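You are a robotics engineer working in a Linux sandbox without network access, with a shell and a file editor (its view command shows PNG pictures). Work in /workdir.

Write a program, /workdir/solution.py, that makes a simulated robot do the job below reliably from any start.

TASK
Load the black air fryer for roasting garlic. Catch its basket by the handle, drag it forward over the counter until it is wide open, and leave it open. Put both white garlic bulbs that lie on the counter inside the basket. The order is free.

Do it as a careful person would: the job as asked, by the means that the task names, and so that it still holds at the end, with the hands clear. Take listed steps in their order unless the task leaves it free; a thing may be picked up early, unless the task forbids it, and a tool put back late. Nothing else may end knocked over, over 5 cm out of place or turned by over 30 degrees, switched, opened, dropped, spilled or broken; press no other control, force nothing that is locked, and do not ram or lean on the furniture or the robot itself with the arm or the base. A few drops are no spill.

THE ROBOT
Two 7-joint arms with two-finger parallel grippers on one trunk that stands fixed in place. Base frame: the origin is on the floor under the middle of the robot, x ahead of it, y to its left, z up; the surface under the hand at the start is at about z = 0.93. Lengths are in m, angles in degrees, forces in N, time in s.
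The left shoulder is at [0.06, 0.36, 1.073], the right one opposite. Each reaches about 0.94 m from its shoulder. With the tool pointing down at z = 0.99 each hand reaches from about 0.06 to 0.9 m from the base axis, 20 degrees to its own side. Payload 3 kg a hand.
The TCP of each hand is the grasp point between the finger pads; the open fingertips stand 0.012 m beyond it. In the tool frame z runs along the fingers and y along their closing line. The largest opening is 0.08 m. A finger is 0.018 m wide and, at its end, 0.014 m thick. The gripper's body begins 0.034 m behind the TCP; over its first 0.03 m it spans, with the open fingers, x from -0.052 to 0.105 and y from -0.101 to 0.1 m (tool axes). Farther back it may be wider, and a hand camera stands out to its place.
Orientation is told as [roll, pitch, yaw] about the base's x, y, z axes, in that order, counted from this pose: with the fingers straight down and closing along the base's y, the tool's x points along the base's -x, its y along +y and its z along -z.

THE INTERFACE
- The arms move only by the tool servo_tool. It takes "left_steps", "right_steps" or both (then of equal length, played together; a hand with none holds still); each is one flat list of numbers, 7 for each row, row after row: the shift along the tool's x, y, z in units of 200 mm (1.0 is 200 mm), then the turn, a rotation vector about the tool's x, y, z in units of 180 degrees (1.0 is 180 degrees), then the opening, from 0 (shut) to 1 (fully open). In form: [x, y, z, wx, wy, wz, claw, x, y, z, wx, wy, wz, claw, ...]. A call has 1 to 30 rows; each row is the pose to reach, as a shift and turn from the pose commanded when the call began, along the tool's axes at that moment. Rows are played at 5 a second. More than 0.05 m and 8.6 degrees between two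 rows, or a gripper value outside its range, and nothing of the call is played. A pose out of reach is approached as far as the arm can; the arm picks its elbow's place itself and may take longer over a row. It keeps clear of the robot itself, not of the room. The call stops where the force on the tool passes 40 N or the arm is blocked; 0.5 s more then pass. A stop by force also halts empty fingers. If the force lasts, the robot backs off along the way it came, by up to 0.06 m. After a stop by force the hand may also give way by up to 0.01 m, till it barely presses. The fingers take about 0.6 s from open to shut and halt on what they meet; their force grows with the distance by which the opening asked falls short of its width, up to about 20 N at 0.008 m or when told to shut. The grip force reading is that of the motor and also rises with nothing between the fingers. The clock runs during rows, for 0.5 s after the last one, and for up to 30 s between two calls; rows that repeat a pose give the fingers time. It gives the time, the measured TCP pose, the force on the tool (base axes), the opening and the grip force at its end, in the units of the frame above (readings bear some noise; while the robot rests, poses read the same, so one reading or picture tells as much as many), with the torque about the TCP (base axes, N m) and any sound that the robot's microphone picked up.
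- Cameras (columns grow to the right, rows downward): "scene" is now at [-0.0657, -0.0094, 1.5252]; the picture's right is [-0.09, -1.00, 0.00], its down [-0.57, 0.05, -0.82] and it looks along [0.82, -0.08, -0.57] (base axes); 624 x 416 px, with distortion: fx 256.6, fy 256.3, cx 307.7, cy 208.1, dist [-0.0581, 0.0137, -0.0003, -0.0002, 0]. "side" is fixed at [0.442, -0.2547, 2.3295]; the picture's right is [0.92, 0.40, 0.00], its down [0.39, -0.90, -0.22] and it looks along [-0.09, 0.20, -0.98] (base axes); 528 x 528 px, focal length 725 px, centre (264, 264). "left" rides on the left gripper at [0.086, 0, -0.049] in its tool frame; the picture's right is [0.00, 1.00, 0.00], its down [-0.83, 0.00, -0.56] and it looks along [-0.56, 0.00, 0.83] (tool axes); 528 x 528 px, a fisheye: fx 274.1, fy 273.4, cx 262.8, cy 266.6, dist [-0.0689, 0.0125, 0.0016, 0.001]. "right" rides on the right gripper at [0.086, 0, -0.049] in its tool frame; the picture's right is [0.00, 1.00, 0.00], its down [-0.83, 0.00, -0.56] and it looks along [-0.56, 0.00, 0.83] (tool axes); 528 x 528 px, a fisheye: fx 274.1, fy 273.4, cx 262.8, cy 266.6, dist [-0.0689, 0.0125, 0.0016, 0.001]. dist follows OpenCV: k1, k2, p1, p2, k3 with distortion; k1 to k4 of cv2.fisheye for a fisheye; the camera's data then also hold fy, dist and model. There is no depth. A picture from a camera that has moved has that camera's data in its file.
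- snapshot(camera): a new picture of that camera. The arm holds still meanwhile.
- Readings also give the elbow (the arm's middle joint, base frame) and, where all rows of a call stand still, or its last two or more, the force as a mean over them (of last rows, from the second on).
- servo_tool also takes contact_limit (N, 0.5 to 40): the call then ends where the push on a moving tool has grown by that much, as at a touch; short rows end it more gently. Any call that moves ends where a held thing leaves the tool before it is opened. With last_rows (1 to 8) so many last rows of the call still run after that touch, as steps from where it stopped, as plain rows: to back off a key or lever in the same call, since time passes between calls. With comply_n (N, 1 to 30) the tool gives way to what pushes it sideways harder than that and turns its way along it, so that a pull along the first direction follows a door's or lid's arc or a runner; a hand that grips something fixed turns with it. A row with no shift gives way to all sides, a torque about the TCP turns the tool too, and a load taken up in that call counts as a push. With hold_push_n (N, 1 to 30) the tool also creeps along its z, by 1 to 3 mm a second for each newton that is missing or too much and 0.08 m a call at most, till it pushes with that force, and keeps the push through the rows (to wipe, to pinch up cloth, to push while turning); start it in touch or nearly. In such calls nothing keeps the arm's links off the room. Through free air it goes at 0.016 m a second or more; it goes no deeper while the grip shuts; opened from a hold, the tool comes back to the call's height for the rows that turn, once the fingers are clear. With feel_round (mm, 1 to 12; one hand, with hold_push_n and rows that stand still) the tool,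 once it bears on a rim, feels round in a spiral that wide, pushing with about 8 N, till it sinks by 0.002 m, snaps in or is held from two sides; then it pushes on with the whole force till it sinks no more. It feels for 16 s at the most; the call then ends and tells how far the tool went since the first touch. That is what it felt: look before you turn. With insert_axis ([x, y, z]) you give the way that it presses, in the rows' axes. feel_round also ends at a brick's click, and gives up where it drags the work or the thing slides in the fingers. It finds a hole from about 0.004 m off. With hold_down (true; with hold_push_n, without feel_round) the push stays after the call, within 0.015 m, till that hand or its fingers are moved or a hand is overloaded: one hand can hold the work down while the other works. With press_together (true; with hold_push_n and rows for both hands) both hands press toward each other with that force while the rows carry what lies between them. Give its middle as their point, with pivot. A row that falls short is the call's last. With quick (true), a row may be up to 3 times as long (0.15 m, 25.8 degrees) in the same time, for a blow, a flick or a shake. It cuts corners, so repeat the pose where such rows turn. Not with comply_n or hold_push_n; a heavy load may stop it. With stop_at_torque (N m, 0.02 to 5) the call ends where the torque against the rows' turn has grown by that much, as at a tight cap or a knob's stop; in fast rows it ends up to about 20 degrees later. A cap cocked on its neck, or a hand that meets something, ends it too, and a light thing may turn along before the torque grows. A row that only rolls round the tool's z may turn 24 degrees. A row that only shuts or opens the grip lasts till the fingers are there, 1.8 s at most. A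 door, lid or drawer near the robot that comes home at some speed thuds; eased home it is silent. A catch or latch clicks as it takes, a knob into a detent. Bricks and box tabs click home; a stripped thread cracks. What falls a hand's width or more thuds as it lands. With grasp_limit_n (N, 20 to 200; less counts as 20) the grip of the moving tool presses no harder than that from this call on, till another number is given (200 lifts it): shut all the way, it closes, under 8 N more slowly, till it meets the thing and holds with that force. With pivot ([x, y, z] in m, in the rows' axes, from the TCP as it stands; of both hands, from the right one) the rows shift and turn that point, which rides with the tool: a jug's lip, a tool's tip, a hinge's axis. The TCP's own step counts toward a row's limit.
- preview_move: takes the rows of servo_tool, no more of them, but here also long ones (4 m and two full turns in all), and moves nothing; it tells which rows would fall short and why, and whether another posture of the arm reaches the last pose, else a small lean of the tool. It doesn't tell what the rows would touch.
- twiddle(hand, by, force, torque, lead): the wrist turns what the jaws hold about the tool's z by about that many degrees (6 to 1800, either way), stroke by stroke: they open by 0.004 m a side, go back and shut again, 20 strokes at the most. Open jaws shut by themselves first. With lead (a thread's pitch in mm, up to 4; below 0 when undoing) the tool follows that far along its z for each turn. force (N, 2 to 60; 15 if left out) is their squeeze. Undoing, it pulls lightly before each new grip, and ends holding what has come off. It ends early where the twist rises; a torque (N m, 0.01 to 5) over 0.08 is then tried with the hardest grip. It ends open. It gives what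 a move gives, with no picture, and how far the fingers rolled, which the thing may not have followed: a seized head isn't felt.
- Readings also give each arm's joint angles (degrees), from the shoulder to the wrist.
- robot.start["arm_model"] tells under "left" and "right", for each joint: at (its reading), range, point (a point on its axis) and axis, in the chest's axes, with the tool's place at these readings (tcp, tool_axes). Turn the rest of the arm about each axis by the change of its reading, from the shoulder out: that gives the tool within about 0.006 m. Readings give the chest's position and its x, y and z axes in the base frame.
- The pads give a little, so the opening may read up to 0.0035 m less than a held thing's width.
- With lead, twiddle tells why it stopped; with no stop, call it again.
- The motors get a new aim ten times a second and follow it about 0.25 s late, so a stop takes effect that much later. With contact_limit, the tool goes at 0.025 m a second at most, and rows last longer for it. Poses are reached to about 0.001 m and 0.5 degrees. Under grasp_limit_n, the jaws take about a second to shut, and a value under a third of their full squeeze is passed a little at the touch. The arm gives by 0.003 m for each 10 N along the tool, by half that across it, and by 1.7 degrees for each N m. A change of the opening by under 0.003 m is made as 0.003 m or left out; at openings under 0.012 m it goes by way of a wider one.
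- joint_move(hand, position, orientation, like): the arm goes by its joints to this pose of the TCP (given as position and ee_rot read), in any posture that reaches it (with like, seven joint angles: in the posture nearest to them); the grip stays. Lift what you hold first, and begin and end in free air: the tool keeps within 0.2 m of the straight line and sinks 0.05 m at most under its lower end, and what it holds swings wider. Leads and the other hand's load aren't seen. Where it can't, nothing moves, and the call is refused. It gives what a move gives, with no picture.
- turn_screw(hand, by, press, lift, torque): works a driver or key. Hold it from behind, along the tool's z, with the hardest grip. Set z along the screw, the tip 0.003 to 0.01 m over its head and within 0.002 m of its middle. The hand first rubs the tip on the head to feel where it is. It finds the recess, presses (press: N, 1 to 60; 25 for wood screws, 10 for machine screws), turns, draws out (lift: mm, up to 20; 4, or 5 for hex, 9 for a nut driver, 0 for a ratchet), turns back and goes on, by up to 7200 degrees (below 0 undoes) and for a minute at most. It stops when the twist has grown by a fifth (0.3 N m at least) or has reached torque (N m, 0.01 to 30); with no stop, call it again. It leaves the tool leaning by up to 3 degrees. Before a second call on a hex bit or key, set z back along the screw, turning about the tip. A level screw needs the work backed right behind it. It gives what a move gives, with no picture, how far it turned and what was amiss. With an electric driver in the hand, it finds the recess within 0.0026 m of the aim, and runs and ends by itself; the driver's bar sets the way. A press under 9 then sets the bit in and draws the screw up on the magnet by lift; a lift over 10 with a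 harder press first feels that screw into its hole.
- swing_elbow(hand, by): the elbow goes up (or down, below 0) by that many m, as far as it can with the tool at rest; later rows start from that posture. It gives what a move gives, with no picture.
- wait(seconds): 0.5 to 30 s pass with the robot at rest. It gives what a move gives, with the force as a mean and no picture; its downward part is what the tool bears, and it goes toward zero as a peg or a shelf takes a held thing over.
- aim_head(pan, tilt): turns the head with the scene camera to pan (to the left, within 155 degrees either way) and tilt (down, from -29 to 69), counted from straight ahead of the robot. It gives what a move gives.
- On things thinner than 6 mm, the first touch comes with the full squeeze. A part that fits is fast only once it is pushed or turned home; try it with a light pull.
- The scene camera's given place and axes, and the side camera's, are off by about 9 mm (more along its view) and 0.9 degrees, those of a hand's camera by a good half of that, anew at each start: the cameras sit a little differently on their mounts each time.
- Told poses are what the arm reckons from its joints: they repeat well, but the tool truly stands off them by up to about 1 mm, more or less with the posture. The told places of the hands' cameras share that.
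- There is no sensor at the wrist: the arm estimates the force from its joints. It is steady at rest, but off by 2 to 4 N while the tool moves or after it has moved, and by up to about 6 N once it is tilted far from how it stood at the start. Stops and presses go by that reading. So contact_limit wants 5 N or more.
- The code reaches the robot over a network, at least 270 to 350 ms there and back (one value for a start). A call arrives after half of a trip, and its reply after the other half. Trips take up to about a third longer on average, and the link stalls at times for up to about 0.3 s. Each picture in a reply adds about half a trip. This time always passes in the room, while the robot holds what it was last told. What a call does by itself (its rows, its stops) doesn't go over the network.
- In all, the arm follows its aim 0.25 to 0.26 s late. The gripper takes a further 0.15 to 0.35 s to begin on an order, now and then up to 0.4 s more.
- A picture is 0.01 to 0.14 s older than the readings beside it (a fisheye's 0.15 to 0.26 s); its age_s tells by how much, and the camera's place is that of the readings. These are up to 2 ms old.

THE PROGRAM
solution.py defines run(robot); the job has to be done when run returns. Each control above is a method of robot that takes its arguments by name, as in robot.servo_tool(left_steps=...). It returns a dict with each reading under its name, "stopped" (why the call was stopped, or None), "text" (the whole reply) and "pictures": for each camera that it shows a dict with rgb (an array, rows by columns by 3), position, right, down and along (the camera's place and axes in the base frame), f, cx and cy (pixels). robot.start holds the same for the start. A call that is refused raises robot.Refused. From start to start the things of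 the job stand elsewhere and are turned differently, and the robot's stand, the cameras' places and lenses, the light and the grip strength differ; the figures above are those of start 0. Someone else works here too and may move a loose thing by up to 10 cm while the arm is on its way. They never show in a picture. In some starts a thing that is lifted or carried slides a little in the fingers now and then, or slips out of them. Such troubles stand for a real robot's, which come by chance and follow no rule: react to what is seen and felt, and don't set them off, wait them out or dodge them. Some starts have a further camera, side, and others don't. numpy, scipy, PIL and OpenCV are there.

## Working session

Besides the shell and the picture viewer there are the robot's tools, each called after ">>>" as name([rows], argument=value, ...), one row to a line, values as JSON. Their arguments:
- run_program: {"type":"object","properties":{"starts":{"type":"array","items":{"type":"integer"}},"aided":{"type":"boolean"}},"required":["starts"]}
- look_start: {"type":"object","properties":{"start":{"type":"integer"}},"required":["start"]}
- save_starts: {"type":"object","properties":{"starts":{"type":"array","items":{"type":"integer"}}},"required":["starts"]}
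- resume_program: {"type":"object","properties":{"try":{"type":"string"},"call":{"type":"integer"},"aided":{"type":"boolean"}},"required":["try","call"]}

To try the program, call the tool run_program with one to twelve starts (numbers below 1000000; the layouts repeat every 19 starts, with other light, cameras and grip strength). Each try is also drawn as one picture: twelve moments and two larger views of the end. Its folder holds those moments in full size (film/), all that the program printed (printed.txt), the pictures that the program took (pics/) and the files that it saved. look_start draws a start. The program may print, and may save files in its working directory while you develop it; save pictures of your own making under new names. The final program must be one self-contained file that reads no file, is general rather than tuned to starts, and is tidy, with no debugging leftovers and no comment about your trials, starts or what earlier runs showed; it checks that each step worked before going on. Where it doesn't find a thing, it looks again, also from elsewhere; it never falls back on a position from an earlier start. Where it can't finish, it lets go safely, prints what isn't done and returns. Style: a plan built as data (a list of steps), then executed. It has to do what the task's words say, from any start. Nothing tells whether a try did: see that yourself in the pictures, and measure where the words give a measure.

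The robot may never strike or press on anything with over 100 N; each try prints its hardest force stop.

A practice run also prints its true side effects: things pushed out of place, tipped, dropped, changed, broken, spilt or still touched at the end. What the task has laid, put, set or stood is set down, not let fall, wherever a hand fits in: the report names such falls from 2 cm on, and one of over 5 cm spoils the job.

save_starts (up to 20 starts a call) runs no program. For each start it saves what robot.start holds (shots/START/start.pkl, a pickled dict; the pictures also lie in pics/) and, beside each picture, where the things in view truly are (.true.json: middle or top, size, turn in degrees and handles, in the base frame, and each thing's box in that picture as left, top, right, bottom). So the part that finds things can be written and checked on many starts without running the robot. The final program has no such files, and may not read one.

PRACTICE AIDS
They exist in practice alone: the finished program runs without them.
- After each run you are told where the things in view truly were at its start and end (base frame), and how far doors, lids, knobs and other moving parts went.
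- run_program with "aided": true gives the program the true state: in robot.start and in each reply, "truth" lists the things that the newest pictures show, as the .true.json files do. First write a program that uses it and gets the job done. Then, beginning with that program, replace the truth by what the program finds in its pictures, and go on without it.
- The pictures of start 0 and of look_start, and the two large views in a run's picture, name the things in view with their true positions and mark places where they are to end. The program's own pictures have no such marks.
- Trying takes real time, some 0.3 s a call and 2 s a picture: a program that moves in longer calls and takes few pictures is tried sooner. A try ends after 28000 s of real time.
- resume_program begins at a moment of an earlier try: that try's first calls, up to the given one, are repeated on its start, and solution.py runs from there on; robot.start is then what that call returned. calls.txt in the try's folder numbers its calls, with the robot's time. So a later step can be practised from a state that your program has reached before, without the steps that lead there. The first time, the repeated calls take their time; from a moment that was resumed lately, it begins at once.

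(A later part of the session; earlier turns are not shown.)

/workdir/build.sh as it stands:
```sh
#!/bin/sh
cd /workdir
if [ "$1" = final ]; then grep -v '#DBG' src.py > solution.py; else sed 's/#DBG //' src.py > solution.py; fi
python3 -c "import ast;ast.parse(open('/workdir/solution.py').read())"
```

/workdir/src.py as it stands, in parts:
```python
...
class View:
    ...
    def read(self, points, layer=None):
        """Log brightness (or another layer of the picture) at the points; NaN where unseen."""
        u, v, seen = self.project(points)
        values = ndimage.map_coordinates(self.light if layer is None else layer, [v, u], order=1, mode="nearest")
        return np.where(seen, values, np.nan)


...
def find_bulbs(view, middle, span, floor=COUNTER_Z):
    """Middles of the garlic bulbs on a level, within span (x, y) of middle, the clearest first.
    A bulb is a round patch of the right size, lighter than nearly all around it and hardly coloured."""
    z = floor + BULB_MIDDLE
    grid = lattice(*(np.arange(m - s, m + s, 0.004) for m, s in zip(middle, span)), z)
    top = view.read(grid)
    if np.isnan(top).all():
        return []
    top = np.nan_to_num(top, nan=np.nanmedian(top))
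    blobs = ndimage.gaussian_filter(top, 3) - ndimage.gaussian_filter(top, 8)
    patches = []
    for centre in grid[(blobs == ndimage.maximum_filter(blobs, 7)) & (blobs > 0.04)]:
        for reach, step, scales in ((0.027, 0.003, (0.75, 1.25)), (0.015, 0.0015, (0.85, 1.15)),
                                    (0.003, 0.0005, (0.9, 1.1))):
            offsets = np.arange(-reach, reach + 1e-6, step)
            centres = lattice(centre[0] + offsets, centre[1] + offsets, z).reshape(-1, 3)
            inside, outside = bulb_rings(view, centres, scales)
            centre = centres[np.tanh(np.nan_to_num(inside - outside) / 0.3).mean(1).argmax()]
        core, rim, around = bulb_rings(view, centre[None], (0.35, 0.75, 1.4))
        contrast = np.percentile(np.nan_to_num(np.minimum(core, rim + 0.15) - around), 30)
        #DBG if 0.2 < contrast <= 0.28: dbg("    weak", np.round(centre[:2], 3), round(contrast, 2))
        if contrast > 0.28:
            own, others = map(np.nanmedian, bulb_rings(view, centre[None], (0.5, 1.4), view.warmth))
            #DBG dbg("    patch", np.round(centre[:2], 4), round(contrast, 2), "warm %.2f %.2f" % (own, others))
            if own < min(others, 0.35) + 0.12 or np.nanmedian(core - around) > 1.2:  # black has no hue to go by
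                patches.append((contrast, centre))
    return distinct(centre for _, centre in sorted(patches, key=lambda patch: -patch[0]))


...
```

```bash
cd /workdir && python3 - <<'E'
import glob,re,numpy as np
rows=[]
for f in glob.glob('runs/0*/log.txt'):
    log=open(f).read()
    fr=np.array(re.findall(r'-?\d+\.?\d*',(re.findall(r'fine 4 (\[.*?\])',log) or ['[0 0 0]'])[0]),float)/1000
    for m in re.finditer(r'patch \[\s*(\S+)\s+(\S+?)\s*\] (\S+) warm (\S+) (\S+)',log):
        x,y,c,o,t=map(float,m.groups());x-=fr[0];y-=fr[1]
        if -0.25<x<-0.03 and abs(y)>0.04 and c<1.2: rows.append((o-min(t,0.35),o,t))
r=np.array(rows);h,e=np.histogram(r[:,0],np.arange(-0.25,0.45,0.025));print(list(zip(e.round(3).tolist(),h.tolist())))
b=r[r[:,0]<0.07];print('bulbs own',np.percentile(b[:,1],[0,50,99,100]),'others',np.percentile(b[:,2],[0,50,99,100]))
E
sed -i 's/if own < min(others, 0.35) + 0.12 or/if own < min(others, 0.35) + 0.08 or/' src.py && ./build.sh final && grep -n "min(others" solution.py && grep -c "DBG\|dbg\|open(" solution.py; grep -n "open(" solution.py; awk 'length>120' solution.py | wc -l; tail -42 solution.py; md5sum solution.py
```

```text
[(-0.25, 0), (-0.225, 0), (-0.2, 3), (-0.175, 30), (-0.15, 180), (-0.125, 237), (-0.1, 261), (-0.075, 81), (-0.05, 40), (-0.025, 2), (-0.0, 3), (0.025, 0), (0.05, 0), (0.075, 0), (0.1, 0), (0.125, 8), (0.15, 48), (0.175, 45), (0.2, 46), (0.225, 30), (0.25, 18), (0.275, 9), (0.3, 9), (0.325, 8), (0.35, 20), (0.375, 1), (0.4, 0)]
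bulbs own [-0.03  0.12  0.21  0.23] others [-0.03    0.22    0.3164  0.33  ]
376:            if own < min(others, 0.35) + 0.08 or np.nanmedian(core - around) > 1.2:  # black has no hue to go by
3
618:        if self.is_open() and len(self.loose) + len(self.inside) != 2:
656:    def is_open(self):
662:        if self.is_open():
0
            elif self.arms.claw[hand] < 1:
                self.arms.grip(hand, FULL_GAP)

    def give_up(self):
        """Lowers a bulb that is still held onto whatever is under it, and lets go of it there."""
        for hand in filter(self.arms.holds, SIDES):
            pose = self.arms.pose(hand)
            self.arms.touch(hand, [shifted(pose, [0, 0, GRASP_Z - pose.position[2]])])
            self.arms.grip(hand, FULL_GAP)
            self.arms.touch(hand, [shifted(pose, LIFT / 2)], 10, 0.004)


Step = namedtuple("Step", "goal reached act tries")
PLAN = [
    Step("the cameras are calibrated", lambda job: job.mounts, Job.calibrate, 3),
    Step("the fryer is found", lambda job: job.located, Job.locate_fryer, 5),
    Step("no hand is in the basket", lambda job: not job.ways_in, Job.back_out, 6),
    Step("the hands are empty", lambda job: min(job.arms.claw.values()) == 1, Job.let_go, 30),
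    Step("the scene is surveyed", lambda job: job.surveyed, Job.survey, 50),
    Step("no bulb is in the basket's way", lambda job: not any(map(job.in_the_way, job.loose)), Job.clear_way, 12),
    Step("the basket is wide open", Job.is_open, Job.open_basket, 6),
    Step("one bulb is in the basket", lambda job: len(job.inside) >= 1, Job.load_bulb, 12),
    Step("both bulbs are in the basket", lambda job: len(job.inside) >= 2, Job.load_bulb, 12),
    Step("the hands are clear", lambda job: all(map(job.parked, SIDES)), lambda job, _: job.park(*SIDES), 3),
]


def run(robot):
    """Works on the first step of the plan whose goal doesn't hold, until all of them hold."""
    job, attempts = Job(robot), Counter()
    while step := next((step for step in PLAN if not step.reached(job)), None):
        if attempts[step.goal] == step.tries:
            job.give_up()
            print("Not done:", "; ".join(step.goal for step in PLAN if not step.reached(job)))
            return
        job.surveyed = False
        try:
            step.act(job, attempts[step.goal])
        except (Setback, robot.Refused) as setback:
            print(f"Setback: {setback}")
        attempts[step.goal] += 1
    print("Done: the basket is open, with both bulbs inside.")
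af5bb9290a0603fd297f8999cbc7603f  solution.py
```

>>> run_program(starts=[300,301,302,303,304,305,306,307,308,309])

```text
start 300: the program ran to its end; ended at 310 s after 133 calls; force stops 0; side effects: none; picture: runs/021_start300/film.png
truly, at the start (base frame, m): air fryer basket middle [0.667, 0.05, 1.018], slid to 0.0 (shut 0.0, open 0.195); garlic bulb middle [0.317, 0.128, 0.957], turned -177.0 degrees; garlic bulb middle [0.324, -0.429, 0.957], turned -139.0 degrees; air fryer temperature dial middle [0.598, 0.095, 1.16], turned to 0.0 degrees (shut 0.0, open 270.0); microwave time dial middle [0.503, 0.342, 1.087], turned to -0.0 degrees (shut 0.0, open 330.0); air fryer timer dial middle [0.598, 0.005, 1.16], turned to 0.0 degrees (shut 0.0, open 270.0); rice cooker lid middle [0.683, -0.33, 1.145], turned -90.0 degrees; microwave start button middle [0.512, 0.32, 0.979], slid to -0.0 (shut 0.0, open 0.002); rice cooker heat dial middle [0.553, -0.33, 0.982], turned to 210.0 degrees (shut 210.0, open 0.0); microwave stop button middle [0.512, 0.364, 0.979], slid to -0.0 (shut 0.0, open 0.002); rice cooker middle [0.683, -0.33, 1.025], turned -90.0 degrees; microwave door middle [0.528, 0.586, 1.081], turned to 0.0 degrees (shut 0.0, open 100.0); air fryer cord middle [0.902, 0.23, 1.021]
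truly, at the end (base frame, m): air fryer basket middle [0.473, 0.05, 1.018], slid to 0.1948 (shut 0.0, open 0.195); garlic bulb middle [0.625, 0.052, 0.989], turned -158.0 degrees; air fryer basket inside top [0.55, 0.05, 0.962], turned -90.0 degrees; garlic bulb middle [0.564, 0.05, 0.989], turned -146.0 degrees; microwave time dial middle [0.503, 0.342, 1.087], turned to -0.0 degrees (shut 0.0, open 330.0); microwave door middle [0.528, 0.586, 1.081], turned to 0.0 degrees (shut 0.0, open 100.0); bread roll middle [0.38, 0.63, 0.953]; microwave stop button middle [0.512, 0.364, 0.979], slid to -0.0 (shut 0.0, open 0.002); empanada middle [0.396, -0.613, 0.941], turned 90.0 degrees; microwave start button middle [0.512, 0.32, 0.979], slid to -0.0 (shut 0.0, open 0.002); rice cooker heat dial middle [0.553, -0.33, 0.982], turned to 210.0 degrees (shut 210.0, open 0.0); bread roll middle [0.39, 0.74, 0.953]; rice cooker lid middle [0.683, -0.33, 1.145], turned -90.0 degrees
truly, parts that move: air fryer basket slides from 0 (shut) to 195 (open) mm: 0 at the start, 0 to 195 on the way, 194.8 at the end; air fryer temperature dial turns from 0 (shut) to 270 (open) degrees: 0 at the start, 0 to 0 on the way, 0 at the end; microwave time dial turns from 0 (shut) to 330 (open) degrees: -0 at the start, -0 to -0 on the way, -0 at the end; air fryer timer dial turns from 0 (shut) to 270 (open) degrees: 0 at the start, 0 to 0 on the way, 0 at the end; microwave start button slides from 0 (shut) to 2 (open) mm: -0 at the start, -0 to -0 on the way, -0 at the end; rice cooker heat dial turns from 210 (shut) to 0 (open) degrees: 210 at the start, 210 to 210 on the way, 210 at the end; microwave stop button slides from 0 (shut) to 2 (open) mm: -0 at the start, -0 to -0 on the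 way, -0 at the end; microwave door turns from 0 (shut) to 100 (open) degrees: 0 at the start, 0 to 0 on the way, 0 at the end
Done: the basket is open, with both bulbs inside.

start 301: the program ran to its end; ended at 392 s after 158 calls; force stops 0; side effects: none; picture: runs/021_start301/film.png
truly, at the start (base frame, m): air fryer basket middle [0.617, 0.0, 1.018], slid to 0.0 (shut 0.0, open 0.195); garlic bulb middle [0.302, 0.078, 0.957], turned 42.0 degrees; garlic bulb middle [0.405, -0.413, 0.957], turned 99.0 degrees; air fryer temperature dial middle [0.548, 0.045, 1.16], turned to 0.0 degrees (shut 0.0, open 270.0); air fryer timer dial middle [0.548, -0.045, 1.16], turned to 0.0 degrees (shut 0.0, open 270.0); microwave time dial middle [0.453, 0.292, 1.087], turned to -0.0 degrees (shut 0.0, open 330.0); rice cooker lid middle [0.633, -0.38, 1.145], turned -90.0 degrees; rice cooker heat dial middle [0.503, -0.38, 0.982], turned to 210.0 degrees (shut 210.0, open 0.0); microwave start button middle [0.462, 0.27, 0.979], slid to -0.0 (shut 0.0, open 0.002); microwave stop button middle [0.462, 0.314, 0.979], slid to -0.0 (shut 0.0, open 0.002); rice cooker middle [0.633, -0.38, 1.025], turned -90.0 degrees; air fryer plug middle [0.888, 0.185, 1.2], turned -90.0 degrees; microwave door middle [0.478, 0.536, 1.081], turned to 0.0 degrees (shut 0.0, open 100.0)
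truly, at the end (base frame, m): air fryer basket middle [0.423, 0.0, 1.018], slid to 0.1945 (shut 0.0, open 0.195); garlic bulb middle [0.505, 0.001, 0.989], turned 27.0 degrees; air fryer basket inside top [0.5, 0.0, 0.962], turned -90.0 degrees; garlic bulb middle [0.572, 0.001, 0.989], turned 112.0 degrees; microwave door middle [0.478, 0.536, 1.081], turned to 0.0 degrees (shut 0.0, open 100.0); microwave time dial middle [0.453, 0.292, 1.087], turned to -0.0 degrees (shut 0.0, open 330.0); bread roll middle [0.33, 0.58, 0.953]; rice cooker heat dial middle [0.503, -0.38, 0.982], turned to 210.0 degrees (shut 210.0, open 0.0); microwave stop button middle [0.462, 0.314, 0.979], slid to -0.0 (shut 0.0, open 0.002); microwave start button middle [0.462, 0.27, 0.979], slid to -0.0 (shut 0.0, open 0.002); rice cooker lid middle [0.633, -0.38, 1.145], turned -90.0 degrees; bread roll middle [0.34, 0.69, 0.953]; empanada middle [0.346, -0.68, 0.941], turned 90.0 degrees; rice cooker middle [0.633, -0.38, 1.025], turned -90.0 degrees; microwave turntable middle [0.658, 0.528, 0.978], turned to 0.0 degrees (shut 0.0, open 90.0)
truly, parts that move: air fryer basket slides from 0 (shut) to 195 (open) mm: 0 at the start, 0 to 194.8 on the way, 194.5 at the end; air fryer temperature dial turns from 0 (shut) to 270 (open) degrees: 0 at the start, 0 to 0 on the way, 0 at the end; air fryer timer dial turns from 0 (shut) to 270 (open) degrees: 0 at the start, 0 to 0 on the way, 0 at the end; microwave time dial turns from 0 (shut) to 330 (open) degrees: -0 at the start, -0 to -0 on the way, -0 at the end; rice cooker heat dial turns from 210 (shut) to 0 (open) degrees: 210 at the start, 210 to 210 on the way, 210 at the end; microwave start button slides from 0 (shut) to 2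 (open) mm: -0 at the start, -0 to -0 on the way, -0 at the end; microwave stop button slides from 0 (shut) to 2 (open) mm: -0 at the start, -0 to -0 on the way, -0 at the end; microwave door turns from 0 (shut) to 100 (open) degrees: 0 at the start, 0 to 0 on the way, 0 at the end
Setback: stopped in row 7 (left hand): the held thing left the tool
Done: the basket is open, with both bulbs inside.

start 302: the program ran to its end; ended at 302 s after 125 calls; force stops 0; side effects: none; picture: runs/021_start302/film.png
truly, at the start (base frame, m): air fryer basket middle [0.667, 0.05, 1.018], slid to 0.0 (shut 0.0, open 0.195); garlic bulb middle [0.356, 0.132, 0.957], turned 76.0 degrees; garlic bulb middle [0.438, -0.425, 0.957], turned -13.0 degrees; microwave time dial middle [0.503, 0.342, 1.087], turned to -0.0 degrees (shut 0.0, open 330.0); air fryer temperature dial middle [0.598, 0.095, 1.16], turned to 0.0 degrees (shut 0.0, open 270.0); rice cooker lid middle [0.683, -0.33, 1.145], turned -90.0 degrees; air fryer timer dial middle [0.598, 0.005, 1.16], turned to 0.0 degrees (shut 0.0, open 270.0); microwave start button middle [0.512, 0.32, 0.979], slid to -0.0 (shut 0.0, open 0.002); rice cooker heat dial middle [0.553, -0.33, 0.982], turned to 210.0 degrees (shut 210.0, open 0.0); microwave stop button middle [0.512, 0.364, 0.979], slid to -0.0 (shut 0.0, open 0.002); rice cooker middle [0.683, -0.33, 1.025], turned -90.0 degrees; microwave door middle [0.528, 0.586, 1.081], turned to 0.0 degrees (shut 0.0, open 100.0); rice cooker plug middle [0.938, -0.18, 1.13], turned -90.0 degrees
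truly, at the end (base frame, m): air fryer basket middle [0.473, 0.05, 1.018], slid to 0.1947 (shut 0.0, open 0.195); garlic bulb middle [0.554, 0.05, 0.989], turned 77.0 degrees; air fryer basket inside top [0.55, 0.05, 0.962], turned -90.0 degrees; garlic bulb middle [0.622, 0.05, 0.989], turned -23.0 degrees; microwave time dial middle [0.503, 0.342, 1.087], turned to -0.0 degrees (shut 0.0, open 330.0); microwave door middle [0.528, 0.586, 1.081], turned to 0.0 degrees (shut 0.0, open 100.0); bread roll middle [0.38, 0.63, 0.953]; microwave stop button middle [0.512, 0.364, 0.979], slid to -0.0 (shut 0.0, open 0.002); microwave start button middle [0.512, 0.32, 0.979], slid to -0.0 (shut 0.0, open 0.002); empanada middle [0.396, -0.632, 0.941], turned 90.0 degrees; rice cooker heat dial middle [0.553, -0.33, 0.982], turned to 210.0 degrees (shut 210.0, open 0.0); bread roll middle [0.39, 0.74, 0.953]; rice cooker lid middle [0.683, -0.33, 1.145], turned -90.0 degrees
truly, parts that move: air fryer basket slides from 0 (shut) to 195 (open) mm: 0 at the start, 0 to 194.9 on the way, 194.7 at the end; microwave time dial turns from 0 (shut) to 330 (open) degrees: -0 at the start, -0 to -0 on the way, -0 at the end; air fryer temperature dial turns from 0 (shut) to 270 (open) degrees: 0 at the start, 0 to 0 on the way, 0 at the end; air fryer timer dial turns from 0 (shut) to 270 (open) degrees: 0 at the start, 0 to 0 on the way, 0 at the end; microwave start button slides from 0 (shut) to 2 (open) mm: -0 at the start, -0 to -0 on the way, -0 at the end; rice cooker heat dial turns from 210 (shut) to 0 (open) degrees: 210 at the start, 210 to 210 on the way, 210 at the end; microwave stop button slides from 0 (shut) to 2 (open) mm: -0 at the start, -0 to -0 on the way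, -0 at the end; microwave door turns from 0 (shut) to 100 (open) degrees: 0 at the start, 0 to 0 on the way, 0 at the end
Done: the basket is open, with both bulbs inside.

start 303: the program ran to its end; ended at 273 s after 107 calls; force stops 0; side effects: none; picture: runs/021_start303/film.png
truly, at the start (base frame, m): air fryer basket middle [0.717, 0.05, 1.018], slid to 0.0 (shut 0.0, open 0.195); garlic bulb middle [0.432, 0.29, 0.957], turned 44.0 degrees; garlic bulb middle [0.539, -0.269, 0.957], turned 93.0 degrees; microwave time dial middle [0.553, 0.342, 1.087], turned to -0.0 degrees (shut 0.0, open 330.0); air fryer temperature dial middle [0.648, 0.095, 1.16], turned to 0.0 degrees (shut 0.0, open 270.0); air fryer timer dial middle [0.648, 0.005, 1.16], turned to 0.0 degrees (shut 0.0, open 270.0); microwave start button middle [0.562, 0.319, 0.979], slid to -0.0 (shut 0.0, open 0.002); microwave stop button middle [0.562, 0.363, 0.979], slid to -0.0 (shut 0.0, open 0.002); rice cooker heat dial middle [0.603, -0.33, 0.982], turned to 210.0 degrees (shut 210.0, open 0.0); rice cooker lid middle [0.733, -0.33, 1.145], turned -90.0 degrees; microwave door middle [0.578, 0.586, 1.081], turned to 0.0 degrees (shut 0.0, open 100.0); rice cooker middle [0.733, -0.33, 1.025], turned -90.0 degrees; air fryer plug middle [0.988, 0.235, 1.2], turned -90.0 degrees
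truly, at the end (base frame, m): air fryer basket middle [0.523, 0.05, 1.018], slid to 0.1948 (shut 0.0, open 0.195); garlic bulb middle [0.671, 0.048, 0.989], turned 26.0 degrees; air fryer basket inside top [0.6, 0.05, 0.962], turned -90.0 degrees; garlic bulb middle [0.595, 0.052, 0.989], turned 96.0 degrees; microwave time dial middle [0.553, 0.342, 1.087], turned to -0.0 degrees (shut 0.0, open 330.0); empanada middle [0.445, -0.555, 0.941], turned 90.0 degrees; microwave door middle [0.578, 0.586, 1.081], turned to 0.0 degrees (shut 0.0, open 100.0); bread roll middle [0.43, 0.63, 0.953]; microwave stop button middle [0.562, 0.363, 0.979], slid to -0.0 (shut 0.0, open 0.002); microwave start button middle [0.562, 0.319, 0.979], slid to -0.0 (shut 0.0, open 0.002); rice cooker heat dial middle [0.603, -0.33, 0.982], turned to 210.0 degrees (shut 210.0, open 0.0); bread roll middle [0.44, 0.74, 0.953]
truly, parts that move: air fryer basket slides from 0 (shut) to 195 (open) mm: 0 at the start, 0 to 195 on the way, 194.8 at the end; microwave time dial turns from 0 (shut) to 330 (open) degrees: -0 at the start, -0 to -0 on the way, -0 at the end; air fryer temperature dial turns from 0 (shut) to 270 (open) degrees: 0 at the start, 0 to 0 on the way, 0 at the end; air fryer timer dial turns from 0 (shut) to 270 (open) degrees: 0 at the start, 0 to 0 on the way, 0 at the end; microwave start button slides from 0 (shut) to 2 (open) mm: -0 at the start, -0 to -0 on the way, -0 at the end; microwave stop button slides from 0 (shut) to 2 (open) mm: -0 at the start, -0 to -0 on the way, -0 at the end; rice cooker heat dial turns from 210 (shut) to 0 (open) degrees: 210 at the start, 210 to 210 on the way, 210 at the end; microwave door turns from 0 (shut) to 100 (open) degrees: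 0 at the start, 0 to 0 on the way, 0 at the end
Done: the basket is open, with both bulbs inside.

start 304: the program ran to its end; ended at 267 s after 110 calls; force stops 0; side effects: none; picture: runs/021_start304/film.png
truly, at the start (base frame, m): air fryer basket middle [0.617, 0.05, 1.018], slid to 0.0 (shut 0.0, open 0.195); garlic bulb middle [0.38, 0.289, 0.957], turned 109.0 degrees; garlic bulb middle [0.396, -0.314, 0.957], turned -4.0 degrees; air fryer temperature dial middle [0.548, 0.095, 1.16], turned to 0.0 degrees (shut 0.0, open 270.0); microwave time dial middle [0.453, 0.342, 1.087], turned to -0.0 degrees (shut 0.0, open 330.0); air fryer timer dial middle [0.548, 0.005, 1.16], turned to 0.0 degrees (shut 0.0, open 270.0); microwave start button middle [0.462, 0.319, 0.979], slid to -0.0 (shut 0.0, open 0.002); microwave stop button middle [0.462, 0.363, 0.979], slid to -0.0 (shut 0.0, open 0.002); rice cooker lid middle [0.633, -0.33, 1.145], turned -90.0 degrees; rice cooker heat dial middle [0.503, -0.33, 0.982], turned to 210.0 degrees (shut 210.0, open 0.0); tin of sweetcorn middle [0.689, -0.108, 1.538], turned -67.0 degrees; rice cooker middle [0.633, -0.33, 1.025], turned -90.0 degrees; air fryer plug middle [0.888, 0.235, 1.2], turned -90.0 degrees; microwave door middle [0.478, 0.586, 1.081], turned to 0.0 degrees (shut 0.0, open 100.0); air fryer cord middle [0.852, 0.229, 1.021]; rice cooker plug middle [0.888, -0.18, 1.13], turned -90.0 degrees
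truly, at the end (base frame, m): air fryer basket middle [0.423, 0.05, 1.018], slid to 0.1949 (shut 0.0, open 0.195); garlic bulb middle [0.502, 0.05, 0.989], turned 126.0 degrees; air fryer basket inside top [0.5, 0.05, 0.962], turned -90.0 degrees; garlic bulb middle [0.571, 0.048, 0.989], turned -23.0 degrees; microwave time dial middle [0.453, 0.342, 1.087], turned to -0.0 degrees (shut 0.0, open 330.0); microwave door middle [0.478, 0.586, 1.081], turned to 0.0 degrees (shut 0.0, open 100.0); empanada middle [0.385, -0.45, 0.941], turned 90.0 degrees; microwave stop button middle [0.462, 0.363, 0.979], slid to -0.0 (shut 0.0, open 0.002); microwave start button middle [0.462, 0.319, 0.979], slid to -0.0 (shut 0.0, open 0.002); bread roll middle [0.33, 0.63, 0.953]; rice cooker heat dial middle [0.503, -0.33, 0.982], turned to 210.0 degrees (shut 210.0, open 0.0); rice cooker lid middle [0.633, -0.33, 1.145], turned -90.0 degrees; bread roll middle [0.34, 0.74, 0.953]; rice cooker middle [0.633, -0.33, 1.025], turned -90.0 degrees; air fryer temperature dial middle [0.548, 0.095, 1.16], turned to 0.0 degrees (shut 0.0, open 270.0)
truly, parts that move: air fryer basket slides from 0 (shut) to 195 (open) mm: 0 at the start, 0 to 195 on the way, 194.9 at the end; air fryer temperature dial turns from 0 (shut) to 270 (open) degrees: 0 at the start, 0 to 0 on the way, 0 at the end; microwave time dial turns from 0 (shut) to 330 (open) degrees: -0 at the start, -0 to -0 on the way, -0 at the end; air fryer timer dial turns from 0 (shut) to 270 (open) degrees: 0 at the start, 0 to 0 on the way, 0 at the end; microwave start button slides from 0 (shut) to 2 (open) mm: -0 at the start, -0 to -0 on the way, -0 at the end; microwave stop button slides from 0 (shut) to 2 (open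) mm: -0 at the start, -0 to -0 on the way, -0 at the end; rice cooker heat dial turns from 210 (shut) to 0 (open) degrees: 210 at the start, 210 to 210 on the way, 210 at the end; microwave door turns from 0 (shut) to 100 (open) degrees: 0 at the start, 0 to 0 on the way, 0 at the end
Done: the basket is open, with both bulbs inside.

start 305: the program ran to its end; ended at 309 s after 125 calls; force stops 0; side effects: none; picture: runs/021_start305/film.png
truly, at the start (base frame, m): air fryer basket middle [0.667, 0.0, 1.018], slid to 0.0 (shut 0.0, open 0.195); garlic bulb middle [0.412, 0.17, 0.957], turned -178.0 degrees; garlic bulb middle [0.317, -0.205, 0.957], turned -177.0 degrees; rice cooker lid middle [0.683, -0.38, 1.145], turned -90.0 degrees; microwave time dial middle [0.503, 0.292, 1.087], turned to -0.0 degrees (shut 0.0, open 330.0); air fryer temperature dial middle [0.598, 0.045, 1.16], turned to 0.0 degrees (shut 0.0, open 270.0); rice cooker heat dial middle [0.553, -0.38, 0.982], turned to 210.0 degrees (shut 210.0, open 0.0); air fryer timer dial middle [0.598, -0.045, 1.16], turned to 0.0 degrees (shut 0.0, open 270.0); microwave start button middle [0.512, 0.269, 0.979], slid to -0.0 (shut 0.0, open 0.002); rice cooker middle [0.683, -0.38, 1.025], turned -90.0 degrees; microwave stop button middle [0.512, 0.314, 0.979], slid to -0.0 (shut 0.0, open 0.002); rice cooker plug middle [0.938, -0.23, 1.13], turned -90.0 degrees; microwave door middle [0.528, 0.536, 1.081], turned to 0.0 degrees (shut 0.0, open 100.0); rice cooker cord middle [0.876, -0.266, 0.972]; empanada middle [0.395, -0.575, 0.941], turned 90.0 degrees
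truly, at the end (base frame, m): air fryer basket middle [0.473, 0.0, 1.018], slid to 0.1949 (shut 0.0, open 0.195); garlic bulb middle [0.623, 0.003, 0.989], turned -164.0 degrees; air fryer basket inside top [0.55, 0.0, 0.962], turned -90.0 degrees; garlic bulb middle [0.562, 0.0, 0.989], turned -172.0 degrees; microwave door middle [0.528, 0.536, 1.081], turned to 0.0 degrees (shut 0.0, open 100.0); microwave time dial middle [0.503, 0.292, 1.087], turned to -0.0 degrees (shut 0.0, open 330.0); bread roll middle [0.38, 0.58, 0.953]; empanada middle [0.395, -0.575, 0.941], turned 90.0 degrees; microwave stop button middle [0.512, 0.314, 0.979], slid to -0.0 (shut 0.0, open 0.002); rice cooker heat dial middle [0.553, -0.38, 0.982], turned to 210.0 degrees (shut 210.0, open 0.0); microwave start button middle [0.512, 0.269, 0.979], slid to -0.0 (shut 0.0, open 0.002); bread roll middle [0.39, 0.69, 0.953]; rice cooker lid middle [0.683, -0.38, 1.145], turned -90.0 degrees; rice cooker middle [0.683, -0.38, 1.025], turned -90.0 degrees
truly, parts that move: air fryer basket slides from 0 (shut) to 195 (open) mm: 0 at the start, 0 to 195 on the way, 194.9 at the end; microwave time dial turns from 0 (shut) to 330 (open) degrees: -0 at the start, -0 to -0 on the way, -0 at the end; air fryer temperature dial turns from 0 (shut) to 270 (open) degrees: 0 at the start, 0 to 0 on the way, 0 at the end; rice cooker heat dial turns from 210 (shut) to 0 (open) degrees: 210 at the start, 210 to 210 on the way, 210 at the end; air fryer timer dial turns from 0 (shut) to 270 (open) degrees: 0 at the start, 0 to 0 on the way, 0 at the end; microwave start button slides from 0 (shut) to 2 (open) mm: -0 at the start, -0 to -0 on the way, -0 at the end; microwave stop button slides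 from 0 (shut) to 2 (open) mm: -0 at the start, -0 to -0 on the way, -0 at the end; microwave door turns from 0 (shut) to 100 (open) degrees: 0 at the start, 0 to 0 on the way, 0 at the end
Done: the basket is open, with both bulbs inside.

start 306: the program ran to its end; ended at 298 s after 125 calls; force stops 0; side effects: none; picture: runs/021_start306/film.png
truly, at the start (base frame, m): air fryer basket middle [0.667, 0.05, 1.018], slid to 0.0 (shut 0.0, open 0.195); garlic bulb middle [0.407, 0.249, 0.957], turned -139.0 degrees; garlic bulb middle [0.357, -0.279, 0.957], turned 98.0 degrees; microwave time dial middle [0.503, 0.342, 1.087], turned to -0.0 degrees (shut 0.0, open 330.0); air fryer timer dial middle [0.598, 0.005, 1.16], turned to 0.0 degrees (shut 0.0, open 270.0); air fryer temperature dial middle [0.598, 0.095, 1.16], turned to 0.0 degrees (shut 0.0, open 270.0); microwave start button middle [0.512, 0.319, 0.979], slid to -0.0 (shut 0.0, open 0.002); microwave stop button middle [0.512, 0.363, 0.979], slid to -0.0 (shut 0.0, open 0.002); rice cooker lid middle [0.683, -0.33, 1.145], turned -90.0 degrees; rice cooker heat dial middle [0.553, -0.33, 0.982], turned to 210.0 degrees (shut 210.0, open 0.0); rice cooker middle [0.683, -0.33, 1.025], turned -90.0 degrees; microwave door middle [0.528, 0.586, 1.081], turned to 0.0 degrees (shut 0.0, open 100.0); empanada middle [0.462, -0.45, 0.941], turned 90.0 degrees
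truly, at the end (base frame, m): air fryer basket middle [0.473, 0.05, 1.018], slid to 0.1945 (shut 0.0, open 0.195); garlic bulb middle [0.622, 0.048, 0.989], turned -157.0 degrees; air fryer basket inside top [0.55, 0.05, 0.962], turned -90.0 degrees; garlic bulb middle [0.557, 0.049, 0.989], turned 115.0 degrees; microwave time dial middle [0.503, 0.342, 1.087], turned to -0.0 degrees (shut 0.0, open 330.0); microwave door middle [0.528, 0.586, 1.081], turned to 0.0 degrees (shut 0.0, open 100.0); empanada middle [0.462, -0.45, 0.941], turned 90.0 degrees; bread roll middle [0.38, 0.63, 0.953]; microwave stop button middle [0.512, 0.363, 0.979], slid to -0.0 (shut 0.0, open 0.002); microwave start button middle [0.512, 0.319, 0.979], slid to -0.0 (shut 0.0, open 0.002); rice cooker heat dial middle [0.553, -0.33, 0.982], turned to 210.0 degrees (shut 210.0, open 0.0); bread roll middle [0.39, 0.74, 0.953]; rice cooker lid middle [0.683, -0.33, 1.145], turned -90.0 degrees
truly, parts that move: air fryer basket slides from 0 (shut) to 195 (open) mm: 0 at the start, 0 to 194.9 on the way, 194.5 at the end; microwave time dial turns from 0 (shut) to 330 (open) degrees: -0 at the start, -0 to -0 on the way, -0 at the end; air fryer timer dial turns from 0 (shut) to 270 (open) degrees: 0 at the start, 0 to 0 on the way, 0 at the end; air fryer temperature dial turns from 0 (shut) to 270 (open) degrees: 0 at the start, 0 to 0 on the way, 0 at the end; microwave start button slides from 0 (shut) to 2 (open) mm: -0 at the start, -0 to -0 on the way, -0 at the end; microwave stop button slides from 0 (shut) to 2 (open) mm: -0 at the start, -0 to -0 on the way, -0 at the end; rice cooker heat dial turns from 210 (shut) to 0 (open) degrees: 210 at the start, 210 to 210 on the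 way, 210 at the end; microwave door turns from 0 (shut) to 100 (open) degrees: 0 at the start, 0 to 0 on the way, 0 at the end
Done: the basket is open, with both bulbs inside.

start 307: the program ran to its end; ended at 364 s after 154 calls; force stops 0; side effects: none; picture: runs/021_start307/film.png
truly, at the start (base frame, m): air fryer basket middle [0.717, 0.05, 1.018], slid to 0.0 (shut 0.0, open 0.195); garlic bulb middle [0.397, -0.076, 0.957], turned -103.0 degrees; garlic bulb middle [0.393, -0.244, 0.957], turned 62.0 degrees; air fryer temperature dial middle [0.648, 0.095, 1.16], turned to 0.0 degrees (shut 0.0, open 270.0); air fryer timer dial middle [0.648, 0.005, 1.16], turned to 0.0 degrees (shut 0.0, open 270.0); microwave time dial middle [0.553, 0.342, 1.087], turned to -0.0 degrees (shut 0.0, open 330.0); rice cooker heat dial middle [0.603, -0.33, 0.982], turned to 210.0 degrees (shut 210.0, open 0.0); rice cooker lid middle [0.733, -0.33, 1.145], turned -90.0 degrees; microwave start button middle [0.562, 0.32, 0.979], slid to -0.0 (shut 0.0, open 0.002); rice cooker middle [0.733, -0.33, 1.025], turned -90.0 degrees; microwave stop button middle [0.562, 0.364, 0.979], slid to -0.0 (shut 0.0, open 0.002); rice cooker cord middle [0.926, -0.216, 0.972]
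truly, at the end (base frame, m): air fryer basket middle [0.522, 0.05, 1.018], slid to 0.195 (shut 0.0, open 0.195); garlic bulb middle [0.672, 0.05, 0.989], turned -113.0 degrees; air fryer basket inside top [0.6, 0.05, 0.962], turned -90.0 degrees; garlic bulb middle [0.606, 0.061, 0.979], turned 165.0 degrees; microwave time dial middle [0.553, 0.342, 1.087], turned to -0.0 degrees (shut 0.0, open 330.0); microwave door middle [0.578, 0.586, 1.081], turned to 0.0 degrees (shut 0.0, open 100.0); bread roll middle [0.43, 0.63, 0.953]; empanada middle [0.446, -0.627, 0.941], turned 90.0 degrees; microwave stop button middle [0.562, 0.364, 0.979], slid to -0.0 (shut 0.0, open 0.002); microwave start button middle [0.562, 0.32, 0.979], slid to -0.0 (shut 0.0, open 0.002); rice cooker heat dial middle [0.603, -0.33, 0.982], turned to 210.0 degrees (shut 210.0, open 0.0); bread roll middle [0.44, 0.74, 0.953]
truly, parts that move: air fryer basket slides from 0 (shut) to 195 (open) mm: 0 at the start, 0 to 195 on the way, 195 at the end; air fryer temperature dial turns from 0 (shut) to 270 (open) degrees: 0 at the start, 0 to 0 on the way, 0 at the end; air fryer timer dial turns from 0 (shut) to 270 (open) degrees: 0 at the start, 0 to 0 on the way, 0 at the end; microwave time dial turns from 0 (shut) to 330 (open) degrees: -0 at the start, -0 to -0 on the way, -0 at the end; rice cooker heat dial turns from 210 (shut) to 0 (open) degrees: 210 at the start, 210 to 210 on the way, 210 at the end; microwave start button slides from 0 (shut) to 2 (open) mm: -0 at the start, -0 to -0 on the way, -0 at the end; microwave stop button slides from 0 (shut) to 2 (open) mm: -0 at the start, -0 to -0 on the way, -0 at the end; microwave door turns from 0 (shut) to 100 (open) degrees: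 0 at the start, 0 to 0 on the way, 0 at the end
Setback: stopped in row 11 (right hand): the held thing left the tool
Setback: stopped in row 5 (right hand): the held thing left the tool
Done: the basket is open, with both bulbs inside.

start 308: the program ran to its end; ended at 323 s after 130 calls; force stops 0; side effects: none; picture: runs/021_start308/film.png
truly, at the start (base frame, m): air fryer basket middle [0.717, 0.1, 1.018], slid to 0.0 (shut 0.0, open 0.195); garlic bulb middle [0.488, 0.243, 0.957], turned 73.0 degrees; garlic bulb middle [0.378, -0.299, 0.957], turned -172.0 degrees; microwave time dial middle [0.552, 0.392, 1.087], turned to -0.0 degrees (shut 0.0, open 330.0); air fryer temperature dial middle [0.648, 0.145, 1.16], turned to 0.0 degrees (shut 0.0, open 270.0); rice cooker lid middle [0.733, -0.28, 1.145], turned -90.0 degrees; rice cooker heat dial middle [0.603, -0.28, 0.982], turned to 210.0 degrees (shut 210.0, open 0.0); air fryer timer dial middle [0.648, 0.055, 1.16], turned to 0.0 degrees (shut 0.0, open 270.0); rice cooker middle [0.733, -0.28, 1.025], turned -90.0 degrees; microwave start button middle [0.562, 0.37, 0.979], slid to -0.0 (shut 0.0, open 0.002); microwave stop button middle [0.562, 0.414, 0.979], slid to -0.0 (shut 0.0, open 0.002); microwave door middle [0.578, 0.636, 1.081], turned to 0.0 degrees (shut 0.0, open 100.0); empanada middle [0.445, -0.456, 0.941], turned 90.0 degrees; air fryer plug middle [0.988, 0.285, 1.2], turned -90.0 degrees; rice cooker plug middle [0.988, -0.13, 1.13], turned -90.0 degrees; rice cooker cord middle [0.926, -0.166, 0.972]
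truly, at the end (base frame, m): air fryer basket middle [0.523, 0.1, 1.018], slid to 0.1943 (shut 0.0, open 0.195); garlic bulb middle [0.672, 0.099, 0.989], turned 67.0 degrees; air fryer basket inside top [0.6, 0.1, 0.962], turned -90.0 degrees; garlic bulb middle [0.613, 0.1, 0.989], turned -172.0 degrees; microwave time dial middle [0.552, 0.392, 1.087], turned to -0.0 degrees (shut 0.0, open 330.0); empanada middle [0.445, -0.456, 0.941], turned 90.0 degrees; microwave stop button middle [0.562, 0.414, 0.979], slid to -0.0 (shut 0.0, open 0.002); microwave door middle [0.578, 0.636, 1.081], turned to 0.0 degrees (shut 0.0, open 100.0); microwave start button middle [0.562, 0.37, 0.979], slid to -0.0 (shut 0.0, open 0.002); bread roll middle [0.43, 0.68, 0.953]; rice cooker heat dial middle [0.603, -0.28, 0.982], turned to 210.0 degrees (shut 210.0, open 0.0)
truly, parts that move: air fryer basket slides from 0 (shut) to 195 (open) mm: 0 at the start, 0 to 195 on the way, 194.3 at the end; microwave time dial turns from 0 (shut) to 330 (open) degrees: -0 at the start, -0 to -0 on the way, -0 at the end; air fryer temperature dial turns from 0 (shut) to 270 (open) degrees: 0 at the start, 0 to 0 on the way, 0 at the end; rice cooker heat dial turns from 210 (shut) to 0 (open) degrees: 210 at the start, 210 to 210 on the way, 210 at the end; air fryer timer dial turns from 0 (shut) to 270 (open) degrees: 0 at the start, 0 to 0 on the way, 0 at the end; microwave start button slides from 0 (shut) to 2 (open) mm: -0 at the start, -0 to -0 on the way, -0 at the end; microwave stop button slides from 0 (shut) to 2 (open) mm: -0 at the start, -0 to -0 on the way, -0 at the end; microwave door turns from 0 (shut) to 100 (open) degrees: 0 at the start, 0 to 0 on the way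, 0 at the end
Done: the basket is open, with both bulbs inside.

start 309: the program ran to its end; ended at 326 s after 125 calls; force stops 0; side effects: none; picture: runs/021_start309/film.png
truly, at the start (base frame, m): air fryer basket middle [0.717, 0.1, 1.018], slid to 0.0 (shut 0.0, open 0.195); garlic bulb middle [0.493, 0.518, 0.957], turned 86.0 degrees; garlic bulb middle [0.388, 0.308, 0.957], turned -170.0 degrees; air fryer timer dial middle [0.648, 0.055, 1.16], turned to 0.0 degrees (shut 0.0, open 270.0); microwave time dial middle [0.553, 0.391, 1.087], turned to -0.0 degrees (shut 0.0, open 330.0); air fryer temperature dial middle [0.648, 0.145, 1.16], turned to 0.0 degrees (shut 0.0, open 270.0); microwave stop button middle [0.562, 0.413, 0.979], slid to -0.0 (shut 0.0, open 0.002); microwave start button middle [0.562, 0.369, 0.979], slid to -0.0 (shut 0.0, open 0.002); microwave door middle [0.578, 0.636, 1.081], turned to 0.0 degrees (shut 0.0, open 100.0); empanada middle [0.445, -0.239, 0.941], turned 90.0 degrees; rice cooker heat dial middle [0.603, -0.28, 0.982], turned to 210.0 degrees (shut 210.0, open 0.0); rice cooker lid middle [0.733, -0.28, 1.145], turned -90.0 degrees; rice cooker middle [0.733, -0.28, 1.025], turned -90.0 degrees; bread roll middle [0.43, 0.68, 0.953]
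truly, at the end (base frame, m): air fryer basket middle [0.523, 0.1, 1.018], slid to 0.1949 (shut 0.0, open 0.195); garlic bulb middle [0.598, 0.096, 0.989], turned 79.0 degrees; air fryer basket inside top [0.6, 0.1, 0.962], turned -90.0 degrees; garlic bulb middle [0.672, 0.101, 0.989], turned -169.0 degrees; microwave time dial middle [0.553, 0.391, 1.087], turned to -0.0 degrees (shut 0.0, open 330.0); microwave stop button middle [0.562, 0.413, 0.979], slid to -0.0 (shut 0.0, open 0.002); microwave door middle [0.578, 0.636, 1.081], turned to 0.0 degrees (shut 0.0, open 100.0); microwave start button middle [0.562, 0.369, 0.979], slid to -0.0 (shut 0.0, open 0.002); bread roll middle [0.43, 0.68, 0.953]; empanada middle [0.445, -0.239, 0.941], turned 90.0 degrees; rice cooker heat dial middle [0.603, -0.28, 0.982], turned to 210.0 degrees (shut 210.0, open 0.0)
truly, parts that move: air fryer basket slides from 0 (shut) to 195 (open) mm: 0 at the start, 0 to 195 on the way, 194.9 at the end; air fryer timer dial turns from 0 (shut) to 270 (open) degrees: 0 at the start, 0 to 0 on the way, 0 at the end; microwave time dial turns from 0 (shut) to 330 (open) degrees: -0 at the start, -0 to -0 on the way, -0 at the end; air fryer temperature dial turns from 0 (shut) to 270 (open) degrees: 0 at the start, 0 to 0 on the way, 0 at the end; microwave stop button slides from 0 (shut) to 2 (open) mm: -0 at the start, -0 to -0 on the way, -0 at the end; microwave start button slides from 0 (shut) to 2 (open) mm: -0 at the start, -0 to -0 on the way, -0 at the end; microwave door turns from 0 (shut) to 100 (open) degrees: 0 at the start, 0 to 0 on the way, 0 at the end; rice cooker heat dial turns from 210 (shut) to 0 (open) degrees: 210 at the start, 210 to 210 on the way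, 210 at the end
Setback: the bulb is no longer there
Done: the basket is open, with both bulbs inside.
```

```bash
cd /workdir && cat > t_end.py <<'E'
import sys,glob,cv2,numpy as np
tiles=[]
for d in sorted(glob.glob(f'runs/{sys.argv[1]}_*')):
    f=sorted(glob.glob(d+'/pics/*left.png')+glob.glob(d+'/pics/*right.png'))[-1]
    im=cv2.resize(cv2.imread(f)[60:440,74:454],(230,230),interpolation=cv2.INTER_AREA)
    im=(255*(im/255.)**0.7).astype(np.uint8);cv2.putText(im,d[-3:],(5,20),0,0.7,(0,255,255),2);tiles.append(im)
tiles+=[tiles[0]*0]*(-len(tiles)%5)
cv2.imwrite('v/ends.png',np.vstack([np.hstack(tiles[i:i+5]) for i in range(0,len(tiles),5)]))
E
python3 t_end.py 021; grep -n -i "left the tool" runs/021_start307/calls.txt runs/021_start301/calls.txt | cut -c1-220; head -3 runs/021_start307/calls.txt | cut -c1-160; md5sum solution.py
```

```text
1 5.3 s servo_tool
2 10.2 s servo_tool
3 11.6 s aim_head
af5bb9290a0603fd297f8999cbc7603f  solution.py
```

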